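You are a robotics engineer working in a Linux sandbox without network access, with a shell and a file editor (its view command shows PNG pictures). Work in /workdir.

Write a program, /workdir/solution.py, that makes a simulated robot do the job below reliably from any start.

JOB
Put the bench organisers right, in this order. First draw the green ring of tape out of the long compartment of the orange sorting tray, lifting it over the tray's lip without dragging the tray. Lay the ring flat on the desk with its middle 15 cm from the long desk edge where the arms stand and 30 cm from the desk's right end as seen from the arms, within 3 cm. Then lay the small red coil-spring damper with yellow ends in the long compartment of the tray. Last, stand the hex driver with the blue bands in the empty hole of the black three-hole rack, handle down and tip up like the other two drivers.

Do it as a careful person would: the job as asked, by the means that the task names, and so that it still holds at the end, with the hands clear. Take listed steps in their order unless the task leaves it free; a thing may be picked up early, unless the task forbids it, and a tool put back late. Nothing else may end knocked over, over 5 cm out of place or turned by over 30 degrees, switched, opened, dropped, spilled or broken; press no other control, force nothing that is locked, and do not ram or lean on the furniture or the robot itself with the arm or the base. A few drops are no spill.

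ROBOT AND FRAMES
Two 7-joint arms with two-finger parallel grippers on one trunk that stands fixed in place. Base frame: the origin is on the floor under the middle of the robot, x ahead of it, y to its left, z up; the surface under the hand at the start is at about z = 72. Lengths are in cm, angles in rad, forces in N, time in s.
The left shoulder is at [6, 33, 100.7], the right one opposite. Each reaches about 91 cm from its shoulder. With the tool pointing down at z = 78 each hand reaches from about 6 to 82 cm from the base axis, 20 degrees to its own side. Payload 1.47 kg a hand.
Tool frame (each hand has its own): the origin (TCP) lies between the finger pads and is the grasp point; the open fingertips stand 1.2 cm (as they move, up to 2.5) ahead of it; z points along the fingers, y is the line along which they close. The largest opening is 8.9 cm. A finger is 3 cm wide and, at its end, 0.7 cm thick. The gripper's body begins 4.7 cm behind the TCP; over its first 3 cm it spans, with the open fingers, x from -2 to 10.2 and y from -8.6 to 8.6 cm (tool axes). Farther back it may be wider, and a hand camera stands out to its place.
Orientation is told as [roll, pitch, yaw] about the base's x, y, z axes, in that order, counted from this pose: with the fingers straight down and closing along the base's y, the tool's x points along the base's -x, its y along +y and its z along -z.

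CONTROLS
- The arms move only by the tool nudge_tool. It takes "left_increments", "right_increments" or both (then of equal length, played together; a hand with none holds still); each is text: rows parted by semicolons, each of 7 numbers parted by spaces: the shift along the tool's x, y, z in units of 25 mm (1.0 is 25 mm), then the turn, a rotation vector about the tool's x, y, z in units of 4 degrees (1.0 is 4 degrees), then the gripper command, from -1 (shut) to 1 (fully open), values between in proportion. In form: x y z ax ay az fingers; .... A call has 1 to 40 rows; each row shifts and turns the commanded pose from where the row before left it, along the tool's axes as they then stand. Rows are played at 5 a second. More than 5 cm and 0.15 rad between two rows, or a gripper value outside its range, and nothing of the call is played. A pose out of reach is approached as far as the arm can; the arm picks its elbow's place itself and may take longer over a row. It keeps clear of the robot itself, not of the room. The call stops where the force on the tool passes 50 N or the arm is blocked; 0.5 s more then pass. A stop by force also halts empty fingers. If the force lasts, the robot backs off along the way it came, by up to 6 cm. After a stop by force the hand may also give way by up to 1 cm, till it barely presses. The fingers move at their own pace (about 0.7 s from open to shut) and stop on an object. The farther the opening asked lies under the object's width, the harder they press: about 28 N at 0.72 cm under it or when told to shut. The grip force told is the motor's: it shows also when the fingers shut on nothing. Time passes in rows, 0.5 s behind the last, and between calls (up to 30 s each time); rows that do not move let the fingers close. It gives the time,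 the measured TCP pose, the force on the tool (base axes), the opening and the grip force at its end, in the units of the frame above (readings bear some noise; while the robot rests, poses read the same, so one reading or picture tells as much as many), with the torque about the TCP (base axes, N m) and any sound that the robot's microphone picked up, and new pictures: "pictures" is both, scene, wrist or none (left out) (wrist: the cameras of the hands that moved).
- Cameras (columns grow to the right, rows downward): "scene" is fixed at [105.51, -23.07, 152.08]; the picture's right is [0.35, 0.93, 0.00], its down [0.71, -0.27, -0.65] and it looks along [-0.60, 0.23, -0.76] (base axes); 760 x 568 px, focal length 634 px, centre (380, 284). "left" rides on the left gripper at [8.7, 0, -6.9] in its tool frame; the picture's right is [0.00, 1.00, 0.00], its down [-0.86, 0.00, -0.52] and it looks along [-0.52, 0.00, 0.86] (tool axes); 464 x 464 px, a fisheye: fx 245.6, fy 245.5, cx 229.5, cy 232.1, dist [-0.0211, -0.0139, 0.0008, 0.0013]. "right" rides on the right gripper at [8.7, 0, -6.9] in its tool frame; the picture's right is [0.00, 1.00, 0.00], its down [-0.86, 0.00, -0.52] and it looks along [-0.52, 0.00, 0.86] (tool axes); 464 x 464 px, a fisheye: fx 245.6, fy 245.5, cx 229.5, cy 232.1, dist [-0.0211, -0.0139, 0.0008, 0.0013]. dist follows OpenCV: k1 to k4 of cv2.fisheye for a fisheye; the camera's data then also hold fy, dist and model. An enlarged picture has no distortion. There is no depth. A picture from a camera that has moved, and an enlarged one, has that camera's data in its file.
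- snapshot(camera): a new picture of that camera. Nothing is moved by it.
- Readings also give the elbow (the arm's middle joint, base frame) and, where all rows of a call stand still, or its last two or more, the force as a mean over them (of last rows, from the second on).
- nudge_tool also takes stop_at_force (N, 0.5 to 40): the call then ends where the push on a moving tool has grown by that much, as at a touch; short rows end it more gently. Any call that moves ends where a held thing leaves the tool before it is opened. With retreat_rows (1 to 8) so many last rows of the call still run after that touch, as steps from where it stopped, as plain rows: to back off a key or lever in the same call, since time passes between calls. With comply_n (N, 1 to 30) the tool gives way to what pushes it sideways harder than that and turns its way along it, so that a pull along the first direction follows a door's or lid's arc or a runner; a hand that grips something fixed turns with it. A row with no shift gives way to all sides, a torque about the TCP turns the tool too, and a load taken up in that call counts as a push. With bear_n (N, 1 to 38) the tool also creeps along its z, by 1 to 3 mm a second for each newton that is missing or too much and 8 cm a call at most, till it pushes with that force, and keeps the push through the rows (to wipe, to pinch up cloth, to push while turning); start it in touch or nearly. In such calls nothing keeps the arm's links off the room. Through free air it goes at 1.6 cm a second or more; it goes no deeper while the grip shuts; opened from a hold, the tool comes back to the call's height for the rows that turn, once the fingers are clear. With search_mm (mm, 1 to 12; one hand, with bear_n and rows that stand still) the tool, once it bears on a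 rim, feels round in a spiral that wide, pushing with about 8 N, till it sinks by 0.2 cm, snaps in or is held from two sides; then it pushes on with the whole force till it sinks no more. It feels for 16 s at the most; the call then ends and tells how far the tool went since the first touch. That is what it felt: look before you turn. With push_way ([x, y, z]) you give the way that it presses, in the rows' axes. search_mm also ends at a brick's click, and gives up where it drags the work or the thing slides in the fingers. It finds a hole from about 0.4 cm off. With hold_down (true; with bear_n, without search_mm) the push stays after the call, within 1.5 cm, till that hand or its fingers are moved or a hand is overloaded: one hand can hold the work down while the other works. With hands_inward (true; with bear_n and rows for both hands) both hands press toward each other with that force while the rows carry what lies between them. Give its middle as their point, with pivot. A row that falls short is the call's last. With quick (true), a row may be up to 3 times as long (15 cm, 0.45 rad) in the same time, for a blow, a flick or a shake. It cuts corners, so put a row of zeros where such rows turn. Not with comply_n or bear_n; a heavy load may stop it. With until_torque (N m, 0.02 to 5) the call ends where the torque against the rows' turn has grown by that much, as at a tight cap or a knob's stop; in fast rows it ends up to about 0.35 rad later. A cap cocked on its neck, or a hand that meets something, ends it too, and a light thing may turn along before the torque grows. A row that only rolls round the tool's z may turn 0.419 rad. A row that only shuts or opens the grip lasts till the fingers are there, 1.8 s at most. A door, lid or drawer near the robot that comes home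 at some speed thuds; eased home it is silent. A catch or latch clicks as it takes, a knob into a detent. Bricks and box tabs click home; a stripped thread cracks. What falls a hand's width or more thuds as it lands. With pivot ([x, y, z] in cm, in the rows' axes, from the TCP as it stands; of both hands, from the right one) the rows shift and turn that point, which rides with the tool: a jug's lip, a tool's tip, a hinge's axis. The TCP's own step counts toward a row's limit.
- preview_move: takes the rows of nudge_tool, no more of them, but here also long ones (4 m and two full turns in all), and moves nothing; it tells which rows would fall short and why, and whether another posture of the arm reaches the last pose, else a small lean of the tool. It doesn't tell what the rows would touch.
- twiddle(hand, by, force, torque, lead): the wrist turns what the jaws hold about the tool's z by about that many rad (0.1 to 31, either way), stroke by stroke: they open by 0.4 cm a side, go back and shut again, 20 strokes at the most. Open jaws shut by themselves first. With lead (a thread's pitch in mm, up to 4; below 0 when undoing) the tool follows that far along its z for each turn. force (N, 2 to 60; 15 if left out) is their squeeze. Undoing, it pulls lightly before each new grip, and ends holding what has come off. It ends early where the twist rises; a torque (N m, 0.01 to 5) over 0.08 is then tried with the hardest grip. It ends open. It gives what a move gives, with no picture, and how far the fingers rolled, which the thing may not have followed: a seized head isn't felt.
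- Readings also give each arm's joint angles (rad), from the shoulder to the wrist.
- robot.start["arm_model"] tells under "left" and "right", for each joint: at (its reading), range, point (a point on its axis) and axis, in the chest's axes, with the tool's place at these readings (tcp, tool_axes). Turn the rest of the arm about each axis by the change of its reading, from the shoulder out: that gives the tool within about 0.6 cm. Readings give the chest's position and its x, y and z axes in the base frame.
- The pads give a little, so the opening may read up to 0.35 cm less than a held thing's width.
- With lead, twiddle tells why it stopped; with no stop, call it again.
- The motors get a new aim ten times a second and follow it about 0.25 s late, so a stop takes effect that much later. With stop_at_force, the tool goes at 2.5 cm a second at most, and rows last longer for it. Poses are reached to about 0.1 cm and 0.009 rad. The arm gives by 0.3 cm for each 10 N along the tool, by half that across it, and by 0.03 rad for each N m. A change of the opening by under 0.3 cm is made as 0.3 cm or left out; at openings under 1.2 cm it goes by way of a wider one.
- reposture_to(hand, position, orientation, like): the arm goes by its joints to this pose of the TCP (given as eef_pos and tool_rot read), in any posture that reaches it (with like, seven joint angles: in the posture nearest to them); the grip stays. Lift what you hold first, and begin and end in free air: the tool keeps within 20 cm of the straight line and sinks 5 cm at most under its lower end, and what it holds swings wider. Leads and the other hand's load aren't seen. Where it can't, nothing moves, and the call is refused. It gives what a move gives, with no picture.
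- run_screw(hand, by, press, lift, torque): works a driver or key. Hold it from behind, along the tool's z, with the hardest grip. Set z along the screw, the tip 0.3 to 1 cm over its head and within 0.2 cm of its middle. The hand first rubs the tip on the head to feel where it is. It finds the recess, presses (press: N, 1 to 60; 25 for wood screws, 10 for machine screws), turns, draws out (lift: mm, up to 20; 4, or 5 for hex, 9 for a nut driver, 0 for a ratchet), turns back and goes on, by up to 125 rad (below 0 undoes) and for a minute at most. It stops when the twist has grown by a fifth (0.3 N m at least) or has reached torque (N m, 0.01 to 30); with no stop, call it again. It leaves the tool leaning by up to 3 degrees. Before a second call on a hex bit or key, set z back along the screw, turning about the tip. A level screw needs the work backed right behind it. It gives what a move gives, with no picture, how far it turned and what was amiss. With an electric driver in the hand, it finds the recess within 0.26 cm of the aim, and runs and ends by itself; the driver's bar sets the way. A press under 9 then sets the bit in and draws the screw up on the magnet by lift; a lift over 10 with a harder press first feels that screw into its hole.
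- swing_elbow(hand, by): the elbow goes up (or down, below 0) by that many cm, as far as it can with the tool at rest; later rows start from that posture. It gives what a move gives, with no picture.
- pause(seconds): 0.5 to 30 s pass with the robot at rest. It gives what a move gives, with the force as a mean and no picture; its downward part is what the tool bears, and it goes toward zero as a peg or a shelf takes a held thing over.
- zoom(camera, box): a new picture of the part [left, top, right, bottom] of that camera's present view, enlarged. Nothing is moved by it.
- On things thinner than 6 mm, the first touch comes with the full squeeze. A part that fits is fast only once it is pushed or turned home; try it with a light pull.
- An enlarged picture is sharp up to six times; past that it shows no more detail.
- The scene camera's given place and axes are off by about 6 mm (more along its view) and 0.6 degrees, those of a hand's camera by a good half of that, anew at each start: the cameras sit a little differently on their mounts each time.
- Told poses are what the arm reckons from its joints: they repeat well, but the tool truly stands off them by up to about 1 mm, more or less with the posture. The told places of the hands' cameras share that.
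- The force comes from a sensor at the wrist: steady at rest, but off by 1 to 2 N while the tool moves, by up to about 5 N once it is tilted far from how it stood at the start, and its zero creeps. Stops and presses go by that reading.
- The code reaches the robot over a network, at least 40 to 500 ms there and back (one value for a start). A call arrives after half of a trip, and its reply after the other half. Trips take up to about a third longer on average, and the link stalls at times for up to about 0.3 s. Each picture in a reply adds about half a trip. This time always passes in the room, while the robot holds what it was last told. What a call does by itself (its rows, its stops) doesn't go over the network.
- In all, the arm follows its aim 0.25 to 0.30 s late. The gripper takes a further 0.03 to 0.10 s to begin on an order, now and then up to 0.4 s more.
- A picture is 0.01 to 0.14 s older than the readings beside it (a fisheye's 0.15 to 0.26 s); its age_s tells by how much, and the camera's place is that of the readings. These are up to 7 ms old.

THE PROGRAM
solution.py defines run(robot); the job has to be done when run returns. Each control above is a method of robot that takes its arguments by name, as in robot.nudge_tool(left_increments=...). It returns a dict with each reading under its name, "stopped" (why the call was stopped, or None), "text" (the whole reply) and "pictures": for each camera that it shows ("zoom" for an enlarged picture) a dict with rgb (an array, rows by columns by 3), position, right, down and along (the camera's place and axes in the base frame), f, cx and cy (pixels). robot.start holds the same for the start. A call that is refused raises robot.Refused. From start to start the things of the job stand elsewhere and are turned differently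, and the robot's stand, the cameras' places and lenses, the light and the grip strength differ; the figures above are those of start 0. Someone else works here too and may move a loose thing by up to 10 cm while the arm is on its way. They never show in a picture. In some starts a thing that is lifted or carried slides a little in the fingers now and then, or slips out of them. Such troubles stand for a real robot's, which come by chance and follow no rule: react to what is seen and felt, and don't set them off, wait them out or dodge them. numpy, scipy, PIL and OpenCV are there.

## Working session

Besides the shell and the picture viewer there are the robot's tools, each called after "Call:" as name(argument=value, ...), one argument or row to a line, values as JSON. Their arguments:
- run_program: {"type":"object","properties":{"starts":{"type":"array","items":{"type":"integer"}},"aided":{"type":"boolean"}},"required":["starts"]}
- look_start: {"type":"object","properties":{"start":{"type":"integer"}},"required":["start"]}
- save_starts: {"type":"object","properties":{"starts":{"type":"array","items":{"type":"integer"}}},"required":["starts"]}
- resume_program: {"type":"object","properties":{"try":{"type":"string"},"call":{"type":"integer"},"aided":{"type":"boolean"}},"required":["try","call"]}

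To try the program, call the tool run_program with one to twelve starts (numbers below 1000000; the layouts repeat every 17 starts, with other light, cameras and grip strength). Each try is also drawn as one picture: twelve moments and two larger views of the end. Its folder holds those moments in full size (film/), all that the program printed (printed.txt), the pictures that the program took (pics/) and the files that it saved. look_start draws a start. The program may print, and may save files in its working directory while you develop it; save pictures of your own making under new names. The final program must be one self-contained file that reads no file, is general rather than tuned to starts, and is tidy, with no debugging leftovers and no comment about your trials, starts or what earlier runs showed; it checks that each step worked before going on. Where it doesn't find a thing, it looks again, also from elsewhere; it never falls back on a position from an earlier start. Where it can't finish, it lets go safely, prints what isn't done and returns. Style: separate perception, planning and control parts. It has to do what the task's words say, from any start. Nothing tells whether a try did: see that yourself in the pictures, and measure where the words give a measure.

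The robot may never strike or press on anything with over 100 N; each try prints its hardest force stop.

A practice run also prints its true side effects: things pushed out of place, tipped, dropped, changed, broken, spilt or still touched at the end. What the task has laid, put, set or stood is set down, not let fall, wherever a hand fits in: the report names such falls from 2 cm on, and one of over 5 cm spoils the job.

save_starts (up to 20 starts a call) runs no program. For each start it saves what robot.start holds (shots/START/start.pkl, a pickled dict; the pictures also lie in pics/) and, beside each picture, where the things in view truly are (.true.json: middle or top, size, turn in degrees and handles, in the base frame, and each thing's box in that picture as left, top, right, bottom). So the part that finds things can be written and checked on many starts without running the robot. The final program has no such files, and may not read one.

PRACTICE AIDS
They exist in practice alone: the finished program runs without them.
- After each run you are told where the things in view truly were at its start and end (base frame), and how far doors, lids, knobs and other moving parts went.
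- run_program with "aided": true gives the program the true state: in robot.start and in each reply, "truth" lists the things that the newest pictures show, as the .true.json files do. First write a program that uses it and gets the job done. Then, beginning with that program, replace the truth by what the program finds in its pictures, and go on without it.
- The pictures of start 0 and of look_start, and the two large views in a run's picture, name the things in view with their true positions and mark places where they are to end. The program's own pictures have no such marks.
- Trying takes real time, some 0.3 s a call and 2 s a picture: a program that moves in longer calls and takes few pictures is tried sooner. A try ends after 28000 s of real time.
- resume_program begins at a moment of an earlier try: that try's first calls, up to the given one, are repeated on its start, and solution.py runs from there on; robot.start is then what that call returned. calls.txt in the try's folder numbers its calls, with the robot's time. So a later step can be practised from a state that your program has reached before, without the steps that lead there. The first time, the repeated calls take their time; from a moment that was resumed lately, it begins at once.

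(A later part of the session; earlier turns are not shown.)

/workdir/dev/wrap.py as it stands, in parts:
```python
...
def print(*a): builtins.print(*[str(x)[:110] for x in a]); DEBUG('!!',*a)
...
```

View /workdir/runs/018_start52/film.png

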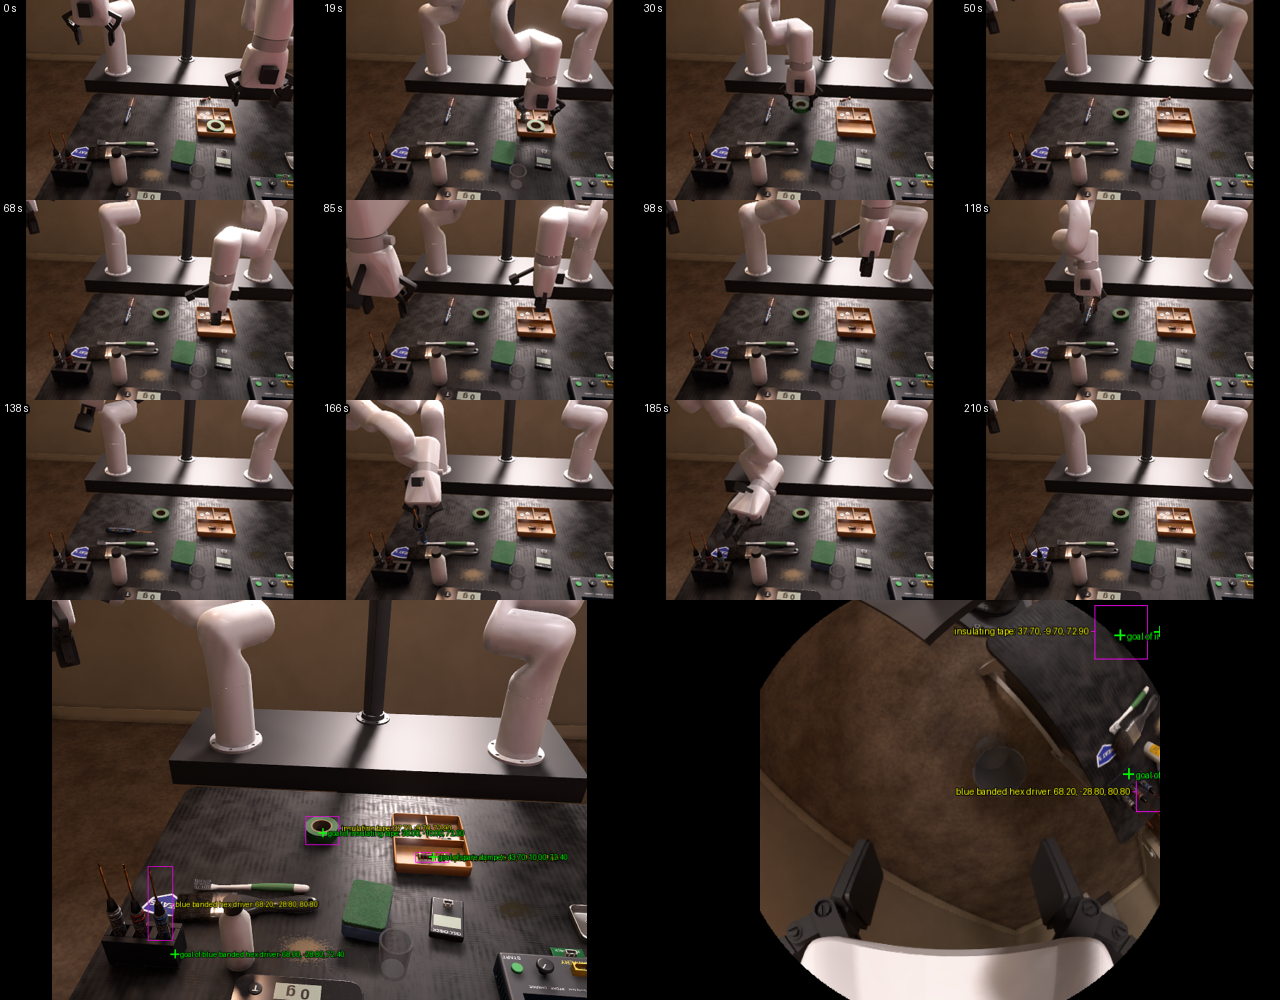

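View /workdir/runs/018_start41/film.png

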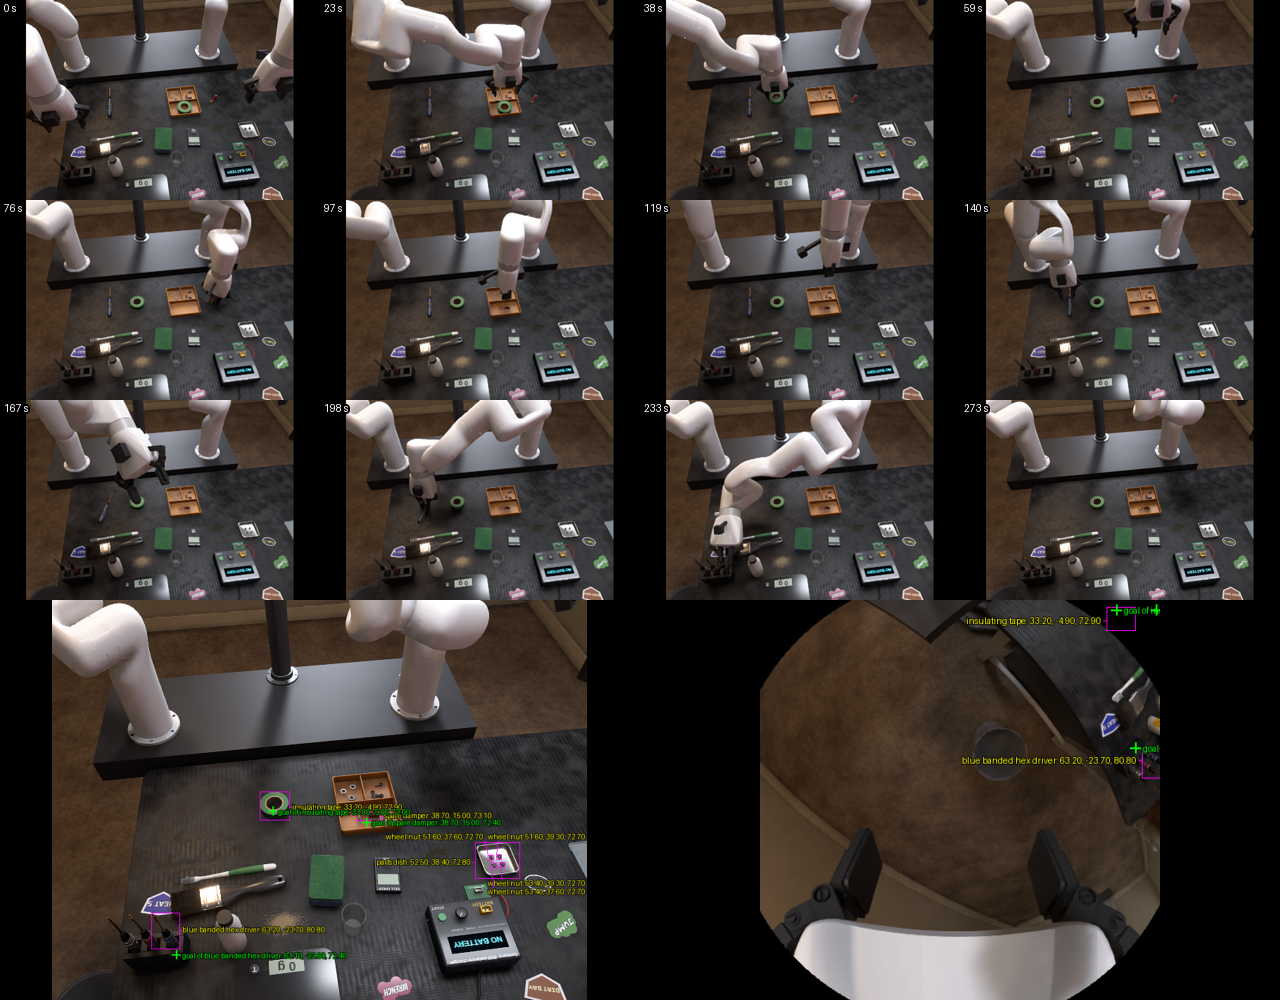

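```bash
cd /workdir; cp solution.py /workdir/solution_run018.py; rm -rf dev_bak3; cp -r dev dev_bak3; python3 - <<'E'
import numpy as np
r={36:((43.7,10),(37.8,-10.3)),37:((43.7,15),(38.0,-4.8)),38:((38.7,10),(32.8,-9.0)),39:((43.7,15),(38.2,-4.3)),40:((38.7,10),(33.0,-9.2)),41:((38.7,15),(33.2,-4.9)),42:((38.7,10),(32.7,-9.9)),43:((38.7,10),(33.2,-9.6)),51:((43.7,5),(38.0,-14.9)),52:((43.7,10),(37.7,-9.7))}
for k,(b,t) in r.items(): print(k, round(float(np.hypot(t[0]-b[0]+5.7,t[1]-b[1]+20)),2))
E
ls runs/018_start41/film runs/018_start41/pics | head -70
```

```text
36 0.36
37 0.2
38 1.02
39 0.73
40 0.8
41 0.22
42 0.32
43 0.45
51 0.1
52 0.42
runs/018_start41/film:
00_0s.png
01_23s.png
02_38s.png
03_59s.png
04_76s.png
05_97s.png
06_119s.png
07_140s.png
08_167s.png
09_198s.png
10_233s.png
11_273s.png

runs/018_start41/pics:
000_left.json
000_left.png
000_right.json
000_right.png
000_scene.json
000_scene.png
002_left.json
002_left.png
003_zoom.json
003_zoom.png
004_zoom.json
004_zoom.png
008_right.json
008_right.png
015_right.json
015_right.png
017_right.json
017_right.png
031_right.json
031_right.png
038_left.json
038_left.png
043_left.json
043_left.png
045_left.json
045_left.png
054_left.json
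054_left.png
060_left.json
060_left.png
064_right.json
064_right.png
065_zoom.json
065_zoom.png
072_right.json
072_right.png
073_zoom.json
073_zoom.png
087_right.json
087_right.png
090_right.json
090_right.png
095_right.json
095_right.png
096_zoom.json
096_zoom.png
110_right.json
110_right.png
118_left.json
118_left.png
120_left.json
120_left.png
125_left.json
125_left.png
126_zoom.json
```

Call:
run_program(
  starts=[61,62,63,64,65,66,67,1200,3417,88042,500123,777777],
)

```text
start 61: the program ran to its end; ended at 243 s after 161 calls; force stops 0; side effects: none; picture: runs/019_start61/film.png
truly, at the start (base frame, cm): insulating tape middle [38.7, 0.0, 73.3], turned -90.0 degrees; desk front top [32.0, 28.0, 72.0], turned -90.0 degrees; spare damper middle [23.6, 32.3, 72.7], turned -74.0 degrees; sorting tray top [38.7, 0.0, 72.4], turned -90.0 degrees; blue banded hex driver middle [30.4, -32.0, 72.8], turned -90.0 degrees; left rack hole top [63.0, -38.8, 72.4], turned -90.0 degrees; cell checker middle [53.0, 1.0, 73.2], turned -98.0 degrees; bottle cap middle [62.5, -29.0, 82.7], turned -90.0 degrees; charger mode dial middle [64.2, 11.4, 77.0], turned to 35.0 degrees (shut -35.0, open 35.0); charger start button middle [64.2, 8.1, 76.2], slid to -0.0 (shut 0.0, open 0.2); rod end middle [33.1, 3.5, 72.6], turned -100.0 degrees; sorting tray middle [35.0, 0.0, 73.1], turned -90.0 degrees; rod end middle [32.5, 2.1, 72.6], turned -15.0 degrees; rod end middle [30.2, 4.0, 72.6], turned -70.0 degrees; ball bearing middle [33.0, -2.8, 72.6], turned -90.0 degrees; wheel nut middle [51.6, 22.6, 72.7], turned -70.0 degrees
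truly, at the end (base frame, cm): insulating tape middle [33.9, -19.5, 72.9], turned -90.0 degrees; desk front top [32.0, 28.0, 72.0], turned -90.0 degrees; spare damper middle [39.0, -0.1, 73.1], turned -90.0 degrees; sorting tray top [38.7, 0.0, 72.4], turned -90.0 degrees; blue banded hex driver middle [63.1, -38.7, 80.8], turned 85.0 degrees; left rack hole top [63.0, -38.8, 72.4], turned -90.0 degrees; large sealing ring middle [53.6, 56.3, 72.9], turned -90.0 degrees; motor mount middle [55.0, 63.1, 73.2], turned -110.0 degrees; socket spanner middle [57.1, 59.7, 73.2], turned -125.0 degrees; foam tape pad middle [55.5, 67.9, 73.2], turned -118.0 degrees; silver banded hex driver middle [63.0, -45.2, 80.8], turned -90.0 degrees; red banded hex driver middle [63.0, -42.0, 80.8], turned -90.0 degrees; spares bag film middle [61.0, 66.2, 73.8], its own corners [[50.2, 83.5, 73.0], [50.2, 48.9, 72.5], [71.9, 48.9, 72.5], [71.9, 83.5, 73.0]], 93% lying open; bag zip strip middle [61.1, 48.5, 72.5], turned -90.0 degrees; gear cover middle [55.8, 74.5, 73.3], turned -110.0 degrees; foam strip middle [59.1, 71.0, 73.3], turned -82.0 degrees
truly, parts that move: charger mode dial turns from -35 (shut) to 35 (open) degrees: 35 at the start, 35 to 35 on the way, 35 at the end; charger start button slides from 0 (shut) to 2 (open) mm: -0 at the start, -0 to -0 on the way, -0 at the end; kitchen scale tare button slides from 0 (shut) to 2 (open) mm: -0 at the start, -0 to -0 on the way, -0 at the end
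All three steps are done.

start 62: the program ran to its end; ended at 196 s after 125 calls; force stops 0; side effects: none; picture: runs/019_start62/film.png
truly, at the start (base frame, cm): insulating tape middle [43.7, 15.0, 73.3], turned -90.0 degrees; desk front top [37.0, 43.0, 72.0], turned -90.0 degrees; spare damper middle [32.9, 43.8, 72.7], turned -44.0 degrees; sorting tray top [43.7, 15.0, 72.4], turned -90.0 degrees; blue banded hex driver middle [35.4, -17.0, 72.8], turned -90.0 degrees; left rack hole top [68.0, -23.8, 72.4], turned -90.0 degrees; bottle cap middle [67.5, -14.0, 82.7], turned -90.0 degrees; cleaning toothbrush middle [53.5, -15.0, 72.8], turned -87.0 degrees; dusting brush middle [58.0, -15.0, 72.8], turned -82.0 degrees; rod end middle [38.1, 18.5, 72.6], turned -100.0 degrees; rod end middle [35.2, 19.0, 72.6], turned -70.0 degrees; rod end middle [37.5, 17.1, 72.6], turned -15.0 degrees; sorting tray middle [40.0, 15.0, 73.1], turned -90.0 degrees; shock oil bottle middle [67.5, -14.0, 77.6], turned -90.0 degrees; ball bearing middle [38.0, 12.2, 72.6], turned -90.0 degrees; ball bearing middle [35.0, 13.0, 72.6], turned -90.0 degrees
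truly, at the end (base frame, cm): insulating tape middle [37.2, -5.2, 72.9], turned -90.0 degrees; desk front top [37.0, 43.0, 72.0], turned -90.0 degrees; spare damper middle [44.2, 15.0, 73.1], turned -90.0 degrees; sorting tray top [43.7, 15.0, 72.4], turned -90.0 degrees; blue banded hex driver middle [68.0, -23.8, 80.8], turned 88.0 degrees; left rack hole top [68.0, -23.8, 72.4], turned -90.0 degrees; wheel nut middle [56.6, 39.3, 72.7], turned -90.0 degrees; wheel nut middle [56.6, 37.6, 72.7], turned -70.0 degrees; parts dish middle [57.5, 38.4, 72.8], turned -90.0 degrees; wheel nut middle [58.4, 39.3, 72.7], turned -50.0 degrees; large sealing ring middle [58.6, 71.3, 72.9], turned -90.0 degrees; wheel nut middle [58.4, 37.6, 72.7], turned -30.0 degrees
truly, parts that move: charger start button slides from 0 (shut) to 2 (open) mm: -0 at the start, -0 to -0 on the way, -0 at the end; kitchen scale tare button slides from 0 (shut) to 2 (open) mm: -0 at the start, -0 to -0 on the way, -0 at the end; charger mode dial turns from -35 (shut) to 35 (open) degrees: 35 at the start, 35 to 35 on the way, 35 at the end
Setback: the blue-banded driver is not where it was seen
All three steps are done.

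start 63: the program ran to its end; ended at 210 s after 133 calls; force stops 0; side effects: none; picture: runs/019_start63/film.png
truly, at the start (base frame, cm): insulating tape middle [38.7, 15.0, 73.3], turned -90.0 degrees; desk front top [32.0, 43.0, 72.0], turned -90.0 degrees; spare damper middle [23.7, 41.2, 72.7], turned -141.0 degrees; sorting tray top [38.7, 15.0, 72.4], turned -90.0 degrees; blue banded hex driver middle [30.4, -17.0, 72.8], turned -90.0 degrees; left rack hole top [63.0, -23.8, 72.4], turned -90.0 degrees; bottle cap middle [62.5, -14.0, 82.7], turned -90.0 degrees; charger mode dial middle [64.2, 26.4, 77.0], turned to 35.0 degrees (shut -35.0, open 35.0); cleaning toothbrush middle [48.5, -15.0, 72.8], turned -87.0 degrees; dusting brush middle [53.0, -15.0, 72.8], turned -82.0 degrees; shock oil bottle middle [62.5, -14.0, 77.6], turned -90.0 degrees; wheel nut middle [53.4, 37.6, 72.7], turned -30.0 degrees; charger start button middle [64.2, 23.1, 76.2], slid to -0.0 (shut 0.0, open 0.2); wheel nut middle [53.4, 39.3, 72.7], turned -50.0 degrees; wheel nut middle [51.6, 37.6, 72.7], turned -70.0 degrees; wheel nut middle [51.6, 39.3, 72.7], turned -90.0 degrees
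truly, at the end (base frame, cm): insulating tape middle [32.8, -4.6, 72.9], turned -90.0 degrees; desk front top [32.0, 43.0, 72.0], turned -90.0 degrees; spare damper middle [38.4, 14.9, 73.1], turned -89.0 degrees; sorting tray top [38.7, 15.0, 72.4], turned -90.0 degrees; blue banded hex driver middle [62.9, -23.7, 80.8], turned 89.0 degrees; left rack hole top [63.0, -23.8, 72.4], turned -90.0 degrees; wheel nut middle [51.6, 39.3, 72.7], turned -90.0 degrees; wheel nut middle [51.6, 37.6, 72.7], turned -70.0 degrees; wheel nut middle [53.4, 39.3, 72.7], turned -50.0 degrees; parts dish middle [52.5, 38.4, 72.8], turned -90.0 degrees; large sealing ring middle [53.6, 71.3, 72.9], turned -90.0 degrees; wheel nut middle [53.4, 37.6, 72.7], turned -30.0 degrees; bag zip strip middle [61.1, 63.5, 72.5], turned -90.0 degrees; socket spanner middle [57.1, 74.7, 73.2], turned -125.0 degrees; motor mount middle [55.0, 78.1, 73.2], turned -110.0 degrees
truly, parts that move: charger mode dial turns from -35 (shut) to 35 (open) degrees: 35 at the start, 35 to 35 on the way, 35 at the end; charger start button slides from 0 (shut) to 2 (open) mm: -0 at the start, -0 to -0 on the way, -0 at the end; kitchen scale tare button slides from 0 (shut) to 2 (open) mm: -0 at the start, -0 to -0 on the way, -0 at the end
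Setback: stopped in row 13 (right hand): the held thing left the tool
All three steps are done.

start 64: the program ran to its end; ended at 222 s after 154 calls; force stops 0; side effects: none; picture: runs/019_start64/film.png
truly, at the start (base frame, cm): insulating tape middle [38.7, 5.0, 73.3], turned -90.0 degrees; desk front top [32.0, 33.0, 72.0], turned -90.0 degrees; spare damper middle [23.5, 21.6, 72.7], turned 67.0 degrees; sorting tray top [38.7, 5.0, 72.4], turned -90.0 degrees; blue banded hex driver middle [30.4, -27.0, 72.8], turned -90.0 degrees; left rack hole top [63.0, -33.8, 72.4], turned -90.0 degrees; bottle cap middle [62.5, -24.0, 82.7], turned -90.0 degrees; cell checker middle [53.0, 6.0, 73.2], turned -98.0 degrees; sorting tray middle [35.0, 5.0, 73.1], turned -90.0 degrees; rod end middle [33.1, 8.5, 72.6], turned -100.0 degrees; cleaning toothbrush middle [48.5, -25.0, 72.8], turned -87.0 degrees; rod end middle [32.5, 7.1, 72.6], turned -15.0 degrees; charger mode dial middle [64.2, 16.4, 77.0], turned to 35.0 degrees (shut -35.0, open 35.0); charger start button middle [64.2, 13.1, 76.2], slid to -0.0 (shut 0.0, open 0.2); dusting brush middle [53.0, -25.0, 72.8], turned -82.0 degrees; ball bearing middle [33.0, 2.2, 72.6], turned -90.0 degrees
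truly, at the end (base frame, cm): insulating tape middle [32.8, -14.0, 72.9], turned -90.0 degrees; desk front top [32.0, 33.0, 72.0], turned -90.0 degrees; spare damper middle [38.6, 5.1, 73.1], turned 91.0 degrees; sorting tray top [38.7, 5.0, 72.4], turned -90.0 degrees; blue banded hex driver middle [63.0, -33.6, 80.8], turned 73.0 degrees; left rack hole top [63.0, -33.7, 72.4], turned -90.0 degrees; large sealing ring middle [53.6, 61.3, 72.9], turned -90.0 degrees; motor mount middle [55.0, 68.1, 73.2], turned -110.0 degrees; socket spanner middle [57.1, 64.7, 73.2], turned -125.0 degrees; foam tape pad middle [55.5, 72.9, 73.2], turned -118.0 degrees; bag zip strip middle [61.1, 53.5, 72.5], turned -90.0 degrees; silver banded hex driver middle [63.0, -40.1, 80.8], turned -90.0 degrees; pinion gear middle [61.5, 65.0, 73.2], turned -90.0 degrees; red banded hex driver middle [63.0, -36.9, 80.8], turned -90.0 degrees; spares bag film middle [61.0, 71.2, 73.8], its own corners [[50.2, 88.5, 73.0], [50.2, 53.9, 72.5], [71.9, 53.9, 72.5], [71.9, 88.5, 73.0]], 93% lying open
truly, parts that move: charger mode dial turns from -35 (shut) to 35 (open) degrees: 35 at the start, 35 to 35 on the way, 35 at the end; charger start button slides from 0 (shut) to 2 (open) mm: -0 at the start, -0 to -0 on the way, -0 at the end; kitchen scale tare button slides from 0 (shut) to 2 (open) mm: -0 at the start, -0 to -0 on the way, -0 at the end
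All three steps are done.

start 65: the program ran to its end; ended at 177 s after 113 calls; force stops 0; side effects: none; picture: runs/019_start65/film.png
truly, at the start (base frame, cm): insulating tape middle [69.8, 15.1, 73.3], turned -135.0 degrees; desk front top [84.8, 39.6, 72.0], turned -135.0 degrees; spare damper middle [74.4, 43.2, 72.7], turned -59.0 degrees; sorting tray top [69.8, 15.1, 72.4], turned -135.0 degrees; blue banded hex driver middle [41.3, -1.7, 72.8], turned -135.0 degrees; left rack hole top [59.5, -29.5, 72.4], turned -135.0 degrees; bottle cap middle [66.1, -22.3, 82.7], turned -135.0 degrees; shock oil bottle middle [66.1, -22.3, 77.6], turned -135.0 degrees; dusting brush middle [58.7, -16.3, 72.8], turned -127.0 degrees; red banded hex driver middle [57.3, -31.8, 80.8], turned -135.0 degrees; cleaning toothbrush middle [55.5, -13.1, 72.8], turned -132.0 degrees; kitchen scale tare button middle [72.8, -24.0, 73.9], slid to -0.0 (shut 0.0, open 0.2); silver banded hex driver middle [55.0, -34.1, 80.8], turned -135.0 degrees; driver rack middle [57.3, -31.8, 74.5], turned -135.0 degrees; sponge middle [72.1, -2.8, 73.6]; measuring cup middle [81.3, -7.1, 75.0], turned -135.0 degrees
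truly, at the end (base frame, cm): insulating tape middle [51.7, 4.7, 72.9], turned -135.0 degrees; desk front top [84.8, 39.6, 72.0], turned -135.0 degrees; spare damper middle [69.7, 15.3, 73.1], turned -134.0 degrees; sorting tray top [69.8, 15.1, 72.4], turned -135.0 degrees; blue banded hex driver middle [59.6, -29.6, 80.8], turned 42.0 degrees; left rack hole top [59.5, -29.5, 72.4], turned -135.0 degrees; silver banded hex driver middle [55.0, -34.1, 80.8], turned -135.0 degrees; red banded hex driver middle [57.3, -31.8, 80.8], turned -135.0 degrees
truly, parts that move: kitchen scale tare button slides from 0 (shut) to 2 (open) mm: -0 at the start, -0 to -0 on the way, -0 at the end
Setback: the blue-banded driver is not where it was seen
All three steps are done.

start 66: the program ran to its end; ended at 237 s after 146 calls; force stops 0; side effects: none; picture: runs/019_start66/film.png
truly, at the start (base frame, cm): insulating tape middle [38.7, 15.0, 73.3], turned -90.0 degrees; desk front top [32.0, 43.0, 72.0], turned -90.0 degrees; spare damper middle [38.7, 29.7, 72.7], turned 169.0 degrees; sorting tray top [38.7, 15.0, 72.4], turned -90.0 degrees; blue banded hex driver middle [30.4, -17.0, 72.8], turned -90.0 degrees; left rack hole top [63.0, -23.8, 72.4], turned -90.0 degrees; bottle cap middle [62.5, -14.0, 82.7], turned -90.0 degrees; shock oil bottle middle [62.5, -14.0, 77.6], turned -90.0 degrees; red banded hex driver middle [63.0, -27.0, 80.8], turned -90.0 degrees; charger start button middle [64.2, 23.1, 76.2], slid to -0.0 (shut 0.0, open 0.2); charger mode dial middle [64.2, 26.4, 77.0], turned to 35.0 degrees (shut -35.0, open 35.0); silver banded hex driver middle [63.0, -30.2, 80.8], turned -90.0 degrees; cell checker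 middle [53.0, 16.0, 73.2], turned -98.0 degrees; dusting brush middle [53.0, -15.0, 72.8], turned -82.0 degrees; driver rack middle [63.0, -27.0, 74.5], turned -90.0 degrees; cleaning toothbrush middle [48.5, -15.0, 72.8], turned -87.0 degrees
truly, at the end (base frame, cm): insulating tape middle [32.5, -5.5, 72.9], turned -90.0 degrees; desk front top [32.0, 43.0, 72.0], turned -90.0 degrees; spare damper middle [39.1, 15.1, 73.1], turned 90.0 degrees; sorting tray top [38.7, 14.9, 72.4], turned -90.0 degrees; blue banded hex driver middle [62.7, -23.9, 80.8], turned 86.0 degrees; left rack hole top [62.9, -23.8, 72.4], turned -89.0 degrees; wheel nut middle [51.6, 39.3, 72.7], turned -90.0 degrees; wheel nut middle [51.6, 37.6, 72.7], turned -70.0 degrees; parts dish middle [52.5, 38.4, 72.8], turned -90.0 degrees; large sealing ring middle [53.6, 71.3, 72.9], turned -90.0 degrees; wheel nut middle [53.4, 37.6, 72.7], turned -30.0 degrees; bag zip strip middle [61.1, 63.5, 72.5], turned -90.0 degrees; socket spanner middle [57.1, 74.7, 73.2], turned -125.0 degrees; motor mount middle [55.0, 78.1, 73.2], turned -110.0 degrees
truly, parts that move: charger start button slides from 0 (shut) to 2 (open) mm: -0 at the start, -0 to -0 on the way, -0 at the end; charger mode dial turns from -35 (shut) to 35 (open) degrees: 35 at the start, 35 to 35 on the way, 35 at the end; kitchen scale tare button slides from 0 (shut) to 2 (open) mm: -0 at the start, -0 to -0 on the way, -0 at the end
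Setback: the blue-banded driver is not where it was seen
All three steps are done.

start 67: the program ran to its end; ended at 219 s after 119 calls; force stops 0; side effects: none; picture: runs/019_start67/film.png
truly, at the start (base frame, cm): insulating tape middle [38.7, 10.0, 73.3], turned -90.0 degrees; desk front top [32.0, 38.0, 72.0], turned -90.0 degrees; spare damper middle [37.6, 52.3, 72.7], turned -162.0 degrees; sorting tray top [38.7, 10.0, 72.4], turned -90.0 degrees; blue banded hex driver middle [30.4, -22.0, 72.8], turned -90.0 degrees; left rack hole top [63.0, -28.8, 72.4], turned -90.0 degrees; bottle cap middle [62.5, -19.0, 82.7], turned -90.0 degrees; shock oil bottle middle [62.5, -19.0, 77.6], turned -90.0 degrees; red banded hex driver middle [63.0, -32.0, 80.8], turned -90.0 degrees; silver banded hex driver middle [63.0, -35.2, 80.8], turned -90.0 degrees; driver rack middle [63.0, -32.0, 74.5], turned -90.0 degrees; charger mode dial middle [64.2, 21.4, 77.0], turned to 35.0 degrees (shut -35.0, open 35.0); charger start button middle [64.2, 18.1, 76.2], slid to -0.0 (shut 0.0, open 0.2); dusting brush middle [53.0, -20.0, 72.8], turned -82.0 degrees; cell checker middle [53.0, 11.0, 73.2], turned -98.0 degrees; kitchen scale tare button middle [68.4, -15.5, 73.9], slid to -0.0 (shut 0.0, open 0.2)
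truly, at the end (base frame, cm): insulating tape middle [32.8, -9.9, 72.9], turned -90.0 degrees; desk front top [32.0, 38.0, 72.0], turned -90.0 degrees; spare damper middle [38.8, 9.6, 73.1], turned -90.0 degrees; sorting tray top [38.7, 10.0, 72.4], turned -90.0 degrees; blue banded hex driver middle [63.1, -28.9, 80.8], turned 76.0 degrees; left rack hole top [63.0, -28.8, 72.4], turned -90.0 degrees; large sealing ring middle [53.6, 66.3, 72.9], turned -90.0 degrees; small sealing ring middle [55.9, 66.5, 73.0], turned -89.0 degrees; socket spanner middle [57.1, 69.7, 73.2], turned -125.0 degrees; motor mount middle [55.0, 73.1, 73.2], turned -110.0 degrees; bag zip strip middle [61.1, 58.5, 72.5], turned -90.0 degrees; parts dish middle [52.5, 33.4, 72.8], turned -90.0 degrees; foam tape pad middle [55.5, 77.9, 73.2], turned -118.0 degrees
truly, parts that move: charger mode dial turns from -35 (shut) to 35 (open) degrees: 35 at the start, 35 to 35 on the way, 35 at the end; charger start button slides from 0 (shut) to 2 (open) mm: -0 at the start, -0 to -0 on the way, -0 at the end; kitchen scale tare button slides from 0 (shut) to 2 (open) mm: -0 at the start, -0 to -0 on the way, -0 at the end
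All three steps are done.

start 1200: the program ran to its end; ended at 259 s after 157 calls; force stops 0; side effects: none; picture: runs/019_start1200/film.png
truly, at the start (base frame, cm): insulating tape middle [38.7, 0.0, 73.3], turned -90.0 degrees; desk front top [32.0, 28.0, 72.0], turned -90.0 degrees; spare damper middle [23.6, 32.3, 72.7], turned -74.0 degrees; sorting tray top [38.7, 0.0, 72.4], turned -90.0 degrees; blue banded hex driver middle [30.4, -32.0, 72.8], turned -90.0 degrees; left rack hole top [63.0, -38.8, 72.4], turned -90.0 degrees; bottle cap middle [62.5, -29.0, 82.7], turned -90.0 degrees; cell checker middle [53.0, 1.0, 73.2], turned -98.0 degrees; charger mode dial middle [64.2, 11.4, 77.0], turned to 35.0 degrees (shut -35.0, open 35.0); charger start button middle [64.2, 8.1, 76.2], slid to -0.0 (shut 0.0, open 0.2); red banded hex driver middle [63.0, -42.0, 80.8], turned -90.0 degrees; silver banded hex driver middle [63.0, -45.2, 80.8], turned -90.0 degrees; balance board middle [58.5, 17.5, 72.8], turned -90.0 degrees; wheel nut middle [51.6, 22.6, 72.7], turned -70.0 degrees; shock oil bottle middle [62.5, -29.0, 77.6], turned -90.0 degrees; sorting tray middle [35.0, 0.0, 73.1], turned -90.0 degrees
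truly, at the end (base frame, cm): insulating tape middle [33.6, -19.6, 72.9], turned -90.0 degrees; desk front top [32.0, 28.0, 72.0], turned -90.0 degrees; spare damper middle [39.8, 0.5, 73.1], turned -91.0 degrees; sorting tray top [38.9, -0.1, 72.4], turned -90.0 degrees; blue banded hex driver middle [63.0, -38.8, 80.8], turned 87.0 degrees; left rack hole top [63.0, -38.8, 72.4], turned -90.0 degrees; large sealing ring middle [53.6, 56.3, 72.9], turned -90.0 degrees; motor mount middle [55.0, 63.1, 73.2], turned -110.0 degrees; socket spanner middle [57.1, 59.7, 73.2], turned -125.0 degrees; foam tape pad middle [55.5, 67.9, 73.2], turned -118.0 degrees; silver banded hex driver middle [63.0, -45.2, 80.8], turned -90.0 degrees; pinion gear middle [61.5, 60.0, 73.2], turned -90.0 degrees; red banded hex driver middle [63.0, -42.0, 80.8], turned -90.0 degrees; spares bag film middle [61.0, 66.2, 73.8], its own corners [[50.2, 83.5, 73.0], [50.2, 48.9, 72.5], [71.9, 48.9, 72.5], [71.9, 83.5, 73.0]], 93% lying open; bag zip strip middle [61.1, 48.5, 72.5], turned -90.0 degrees; gear cover middle [55.8, 74.5, 73.3], turned -110.0 degrees
truly, parts that move: charger mode dial turns from -35 (shut) to 35 (open) degrees: 35 at the start, 35 to 35 on the way, 35 at the end; charger start button slides from 0 (shut) to 2 (open) mm: -0 at the start, -0 to -0 on the way, -0 at the end; kitchen scale tare button slides from 0 (shut) to 2 (open) mm: -0 at the start, -0 to -0 on the way, -0 at the end
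Setback: the blue-banded driver is not where it was seen
All three steps are done.

start 3417: the program ran to its end; ended at 165 s after 120 calls; force stops 0; side effects: none; picture: runs/019_start3417/film.png
truly, at the start (base frame, cm): insulating tape middle [43.7, 5.0, 73.3], turned -90.0 degrees; desk front top [37.0, 33.0, 72.0], turned -90.0 degrees; spare damper middle [49.5, 36.5, 72.7], turned -115.0 degrees; sorting tray top [43.7, 5.0, 72.4], turned -90.0 degrees; blue banded hex driver middle [35.4, -27.0, 72.8], turned -90.0 degrees; left rack hole top [68.0, -33.8, 72.4], turned -90.0 degrees; bottle cap middle [67.5, -24.0, 82.7], turned -90.0 degrees; cleaning toothbrush middle [53.5, -25.0, 72.8], turned -87.0 degrees; dusting brush middle [58.0, -25.0, 72.8], turned -82.0 degrees; shock oil bottle middle [67.5, -24.0, 77.6], turned -90.0 degrees; sponge middle [58.0, -6.0, 73.6]; cell checker middle [58.0, 6.0, 73.2], turned -98.0 degrees; sorting tray middle [40.0, 5.0, 73.1], turned -90.0 degrees; rod end middle [38.1, 8.5, 72.6], turned -100.0 degrees; rod end middle [37.5, 7.1, 72.6], turned -15.0 degrees; rod end middle [35.2, 9.0, 72.6], turned -70.0 degrees
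truly, at the end (base frame, cm): insulating tape middle [38.0, -14.4, 72.9], turned -90.0 degrees; desk front top [37.0, 33.0, 72.0], turned -90.0 degrees; spare damper middle [43.9, 5.0, 73.1], turned -90.0 degrees; sorting tray top [43.7, 5.0, 72.4], turned -90.0 degrees; blue banded hex driver middle [68.0, -33.6, 80.8], turned 90.0 degrees; left rack hole top [68.0, -33.8, 72.4], turned -90.0 degrees; large sealing ring middle [58.6, 61.3, 72.9], turned -90.0 degrees; motor mount middle [60.0, 68.1, 73.2], turned -110.0 degrees; socket spanner middle [62.1, 64.7, 73.2], turned -125.0 degrees
truly, parts that move: charger start button slides from 0 (shut) to 2 (open) mm: -0 at the start, -0 to -0 on the way, -0 at the end; charger mode dial turns from -35 (shut) to 35 (open) degrees: 35 at the start, 35 to 35 on the way, 35 at the end; kitchen scale tare button slides from 0 (shut) to 2 (open) mm: -0 at the start, -0 to -0 on the way, -0 at the end
All three steps are done.

start 88042: the program ran to its end; ended at 199 s after 110 calls; force stops 0; side effects: none; picture: runs/019_start88042/film.png
truly, at the start (base frame, cm): insulating tape middle [38.7, 10.0, 73.3], turned -90.0 degrees; desk front top [32.0, 38.0, 72.0], turned -90.0 degrees; spare damper middle [37.6, 52.3, 72.7], turned -162.0 degrees; sorting tray top [38.7, 10.0, 72.4], turned -90.0 degrees; blue banded hex driver middle [30.4, -22.0, 72.8], turned -90.0 degrees; left rack hole top [63.0, -28.8, 72.4], turned -90.0 degrees; bottle cap middle [62.5, -19.0, 82.7], turned -90.0 degrees; cleaning toothbrush middle [48.5, -20.0, 72.8], turned -87.0 degrees; dusting brush middle [53.0, -20.0, 72.8], turned -82.0 degrees; shock oil bottle middle [62.5, -19.0, 77.6],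 turned -90.0 degrees; sponge middle [53.0, -1.0, 73.6]; rod end middle [33.1, 13.5, 72.6], turned -100.0 degrees; sorting tray middle [35.0, 10.0, 73.1], turned -90.0 degrees; rod end middle [32.5, 12.1, 72.6], turned -15.0 degrees; cell checker middle [53.0, 11.0, 73.2], turned -98.0 degrees; rod end middle [30.2, 14.0, 72.6], turned -70.0 degrees
truly, at the end (base frame, cm): insulating tape middle [33.4, -10.1, 72.9], turned -90.0 degrees; desk front top [32.0, 38.0, 72.0], turned -90.0 degrees; spare damper middle [38.9, 10.3, 73.1], turned -89.0 degrees; sorting tray top [38.7, 10.0, 72.4], turned -90.0 degrees; blue banded hex driver middle [63.0, -28.9, 80.8], turned 74.0 degrees; left rack hole top [63.0, -28.9, 72.4], turned -90.0 degrees; large sealing ring middle [53.6, 66.3, 72.9], turned -90.0 degrees; small sealing ring middle [55.9, 66.5, 73.0], turned -89.0 degrees; socket spanner middle [57.1, 69.7, 73.2], turned -125.0 degrees; motor mount middle [55.0, 73.1, 73.2], turned -110.0 degrees; bag zip strip middle [61.1, 58.5, 72.5], turned -90.0 degrees; wheel nut middle [53.4, 34.3, 72.7], turned -50.0 degrees; parts dish middle [52.5, 33.4, 72.8], turned -90.0 degrees; foam tape pad middle [55.5, 77.9, 73.2], turned -118.0 degrees
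truly, parts that move: kitchen scale tare button slides from 0 (shut) to 2 (open) mm: -0 at the start, -0 to -0 on the way, -0 at the end; charger start button slides from 0 (shut) to 2 (open) mm: -0 at the start, -0 to -0 on the way, -0 at the end; charger mode dial turns from -35 (shut) to 35 (open) degrees: 35 at the start, 35 to 35 on the way, 35 at the end
All three steps are done.

start 500123: the program ran to its end; ended at 409 s after 265 calls; force stops 0; side effects: none; picture: runs/019_start500123/film.png
truly, at the start (base frame, cm): insulating tape middle [43.7, 5.0, 73.3], turned -90.0 degrees; desk front top [37.0, 33.0, 72.0], turned -90.0 degrees; spare damper middle [49.5, 36.5, 72.7], turned -115.0 degrees; sorting tray top [43.7, 5.0, 72.4], turned -90.0 degrees; blue banded hex driver middle [35.4, -27.0, 72.8], turned -90.0 degrees; left rack hole top [68.0, -33.8, 72.4], turned -90.0 degrees; rod end middle [38.1, 8.5, 72.6], turned -100.0 degrees; sorting tray middle [40.0, 5.0, 73.1], turned -90.0 degrees; rod end middle [37.5, 7.1, 72.6], turned -15.0 degrees; rod end middle [35.2, 9.0, 72.6], turned -70.0 degrees; ball bearing middle [38.0, 2.2, 72.6], turned -90.0 degrees; ball bearing middle [35.0, 3.0, 72.6], turned -90.0 degrees; ball bearing middle [36.0, 0.7, 72.6], turned -90.0 degrees; cell checker middle [58.0, 6.0, 73.2], turned -98.0 degrees; bottle cap middle [67.5, -24.0, 82.7], turned -90.0 degrees; cleaning toothbrush middle [53.5, -25.0, 72.8], turned -87.0 degrees
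truly, at the end (base frame, cm): insulating tape middle [37.6, -14.8, 72.9], turned -90.0 degrees; desk front top [37.0, 33.0, 72.0], turned -90.0 degrees; spare damper middle [43.9, 4.7, 73.1], turned -90.0 degrees; sorting tray top [43.7, 5.0, 72.4], turned -90.0 degrees; blue banded hex driver middle [37.7, -19.1, 72.8], turned -99.0 degrees; left rack hole top [68.0, -33.8, 72.4], turned -90.0 degrees
truly, parts that move: charger start button slides from 0 (shut) to 2 (open) mm: -0 at the start, -0 to -0 on the way, -0 at the end; charger mode dial turns from -35 (shut) to 35 (open) degrees: 35 at the start, 35 to 35 on the way, 35 at the end; kitchen scale tare button slides from 0 (shut) to 2 (open) mm: -0 at the start, -0 to -0 on the way, -0 at the end
Setback: the blue-banded driver is not where it was seen
Setback: the fingers came down on something
Setback: the fingers came down on something
Setback: the fingers came down on something
Setback: the fingers came down on something
Setback: the fingers came down on something
Setback: the fingers came down on something
Setback: the fingers came down on something
Setback: the fingers came down on something
Setback: the fingers came down on something
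Setback: the fingers came down on something
Setback: the fingers came down on something
Not done: stand the driver in the rack

start 777777: the program ran to its end; ended at 174 s after 111 calls; force stops 0; side effects: none; picture: runs/019_start777777/film.png
truly, at the start (base frame, cm): insulating tape middle [38.7, 0.0, 73.3], turned -90.0 degrees; desk front top [32.0, 28.0, 72.0], turned -90.0 degrees; spare damper middle [23.6, 32.3, 72.7], turned -74.0 degrees; sorting tray top [38.7, 0.0, 72.4], turned -90.0 degrees; blue banded hex driver middle [30.4, -32.0, 72.8], turned -90.0 degrees; left rack hole top [63.0, -38.8, 72.4], turned -90.0 degrees; cell checker middle [53.0, 1.0, 73.2], turned -98.0 degrees; sorting tray middle [35.0, 0.0, 73.1], turned -90.0 degrees; sponge middle [53.0, -11.0, 73.6]; rod end middle [33.1, 3.5, 72.6], turned -100.0 degrees; charger start button middle [64.2, 8.1, 76.2], slid to -0.0 (shut 0.0, open 0.2); rod end middle [32.5, 2.1, 72.6], turned -15.0 degrees; ball bearing middle [33.0, -2.8, 72.6], turned -90.0 degrees; charger mode dial middle [64.2, 11.4, 77.0], turned to 35.0 degrees (shut -35.0, open 35.0); measuring cup middle [62.5, -7.5, 75.0], turned -90.0 degrees; bottle cap middle [62.5, -29.0, 82.7], turned -90.0 degrees
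truly, at the end (base frame, cm): insulating tape middle [33.7, -19.5, 72.9], turned -90.0 degrees; desk front top [32.0, 28.0, 72.0], turned -90.0 degrees; spare damper middle [38.7, -0.1, 73.1], turned -91.0 degrees; sorting tray top [38.7, 0.0, 72.4], turned -90.0 degrees; blue banded hex driver middle [63.1, -38.9, 80.8], turned 89.0 degrees; left rack hole top [63.0, -38.8, 72.4], turned -90.0 degrees; large sealing ring middle [53.6, 56.3, 72.9], turned -90.0 degrees; motor mount middle [55.0, 63.1, 73.2], turned -110.0 degrees; socket spanner middle [57.1, 59.7, 73.2], turned -125.0 degrees; foam tape pad middle [55.5, 67.9, 73.2], turned -118.0 degrees; silver banded hex driver middle [63.0, -45.2, 80.8], turned -90.0 degrees; red banded hex driver middle [63.0, -42.0, 80.8], turned -90.0 degrees; spares bag film middle [61.0, 66.2, 73.8], its own corners [[50.2, 83.5, 73.0], [50.2, 48.9, 72.5], [71.9, 48.9, 72.5], [71.9, 83.5, 73.0]], 93% lying open; bag zip strip middle [61.1, 48.5, 72.5], turned -90.0 degrees; gear cover middle [55.8, 74.5, 73.3], turned -110.0 degrees; foam strip middle [59.1, 71.0, 73.3], turned -82.0 degrees
truly, parts that move: charger start button slides from 0 (shut) to 2 (open) mm: -0 at the start, -0 to -0 on the way, -0 at the end; charger mode dial turns from -35 (shut) to 35 (open) degrees: 35 at the start, 35 to 35 on the way, 35 at the end; kitchen scale tare button slides from 0 (shut) to 2 (open) mm: -0 at the start, -0 to -0 on the way, -0 at the end
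Setback: the blue-banded driver is not where it was seen
All three steps are done.
```

View /workdir/runs/019_start500123/film.png

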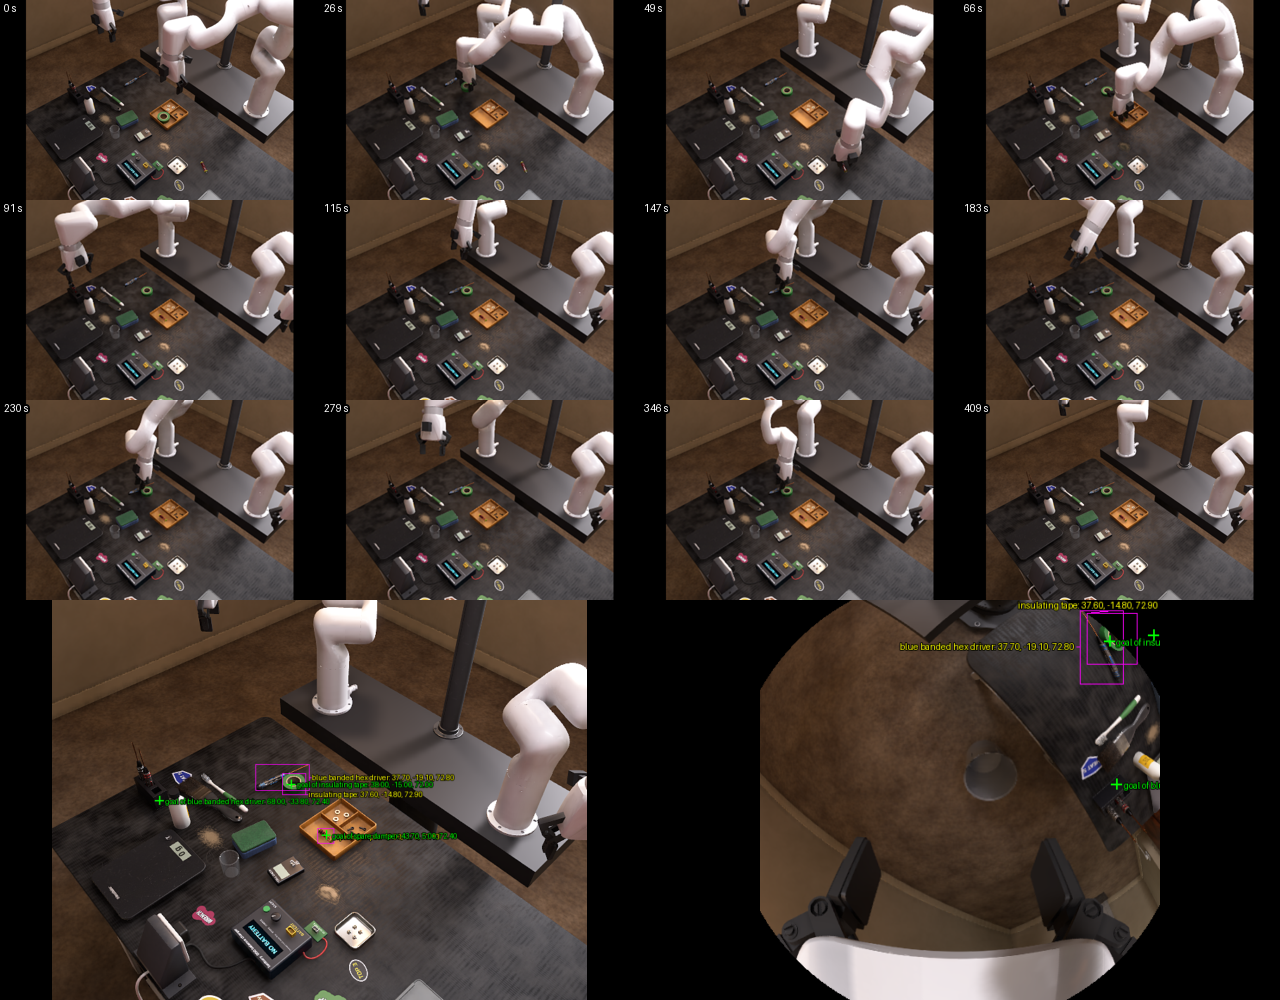

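```bash
cd /workdir/runs/019_start500123; sed -n 55,125p calls.txt | tr '\n' ';'; echo; ls pics | grep png | tr '\n' ' '
```

```text
55 93.3 s reposture_to;56 95.2 s reposture_to;57 97.0 s reposture_to;58 98.8 s reposture_to;59 100.7 s nudge_tool;60 100.8 s snapshot;61 102.5 s nudge_tool;62 102.7 s snapshot;63 104.5 s nudge_tool;64 106.0 s nudge_tool;65 108.0 s nudge_tool;66 109.2 s nudge_tool;67 110.8 s reposture_to;68 111.0 s snapshot;69 115.5 s reposture_to;70 116.6 s reposture_to;71 118.1 s nudge_tool;72 118.2 s snapshot;73 120.0 s nudge_tool;74 120.2 s snapshot;75 121.2 s nudge_tool;76 123.1 s nudge_tool;77 123.9 s nudge_tool;78 125.5 s nudge_tool;79 127.6 s nudge_tool;80 128.9 s nudge_tool;81 130.4 s reposture_to;82 130.6 s snapshot;83 135.5 s reposture_to;84 137.3 s reposture_to;85 139.2 s reposture_to;86 141.0 s nudge_tool;87 141.1 s snapshot;88 142.8 s nudge_tool;89 142.9 s snapshot;90 144.0 s nudge_tool;91 145.9 s nudge_tool;92 146.8 s nudge_tool;93 148.2 s nudge_tool;94 150.2 s nudge_tool;95 151.7 s nudge_tool;96 153.8 s reposture_to;97 155.7 s reposture_to;98 157.6 s reposture_to;99 157.7 s snapshot;100 162.8 s reposture_to;101 164.7 s reposture_to;102 166.6 s reposture_to;103 168.4 s nudge_tool;104 168.5 s snapshot;105 170.3 s nudge_tool;106 170.4 s snapshot;107 171.5 s nudge_tool;108 173.3 s nudge_tool;109 174.2 s nudge_tool;110 175.7 s nudge_tool;111 177.7 s nudge_tool;112 179.0 s nudge_tool;113 181.0 s reposture_to;114 182.9 s reposture_to;115 184.8 s reposture_to;116 184.9 s snapshot;117 189.9 s reposture_to;118 191.9 s reposture_to;119 193.8 s reposture_to;120 195.7 s nudge_tool;121 195.8 s snapshot;122 197.5 s nudge_tool;123 197.6 s snapshot;124 198.7 s nudge_tool;125 200.5 s nudge_tool;
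000_left.png 000_right.png 000_scene.png 002_left.png 003_zoom.png 004_zoom.png 007_right.png 012_left.png 014_left.png 027_left.png 031_left.png 035_left.png 037_left.png 045_left.png 052_left.png 056_right.png 057_zoom.png 063_right.png 064_zoom.png 076_right.png 079_right.png 086_right.png 091_right.png 093_right.png 103_right.png 109_right.png 111_right.png 123_right.png 129_right.png 131_right.png 143_right.png 149_right.png 151_right.png 162_right.png 168_right.png 170_right.png 172_right.png 183_right.png 191_right.png 193_right.png 195_right.png 207_right.png 215_right.png 217_right.png 219_right.png 231_right.png 240_right.png 242_right.png 251_right.png 255_right.png 257_right.png 266_right.png 271_right.png 274_right.png 276_right.png 286_right.png 292_right.png 294_right.png 
```

```bash
cd /workdir/runs/019_start500123/pics; python3 - <<'E'
from PIL import Image
names=['076_right','079_right','086_right','091_right','093_right','103_right']
im=Image.new('RGB',(464*3,464*2))
for k,n in enumerate(names): im.paste(Image.open(n+'.png'),(464*(k%3),464*(k//3)))
im.save('/workdir/dev/tile_500123.png')
E
```

```text
(no output)
```

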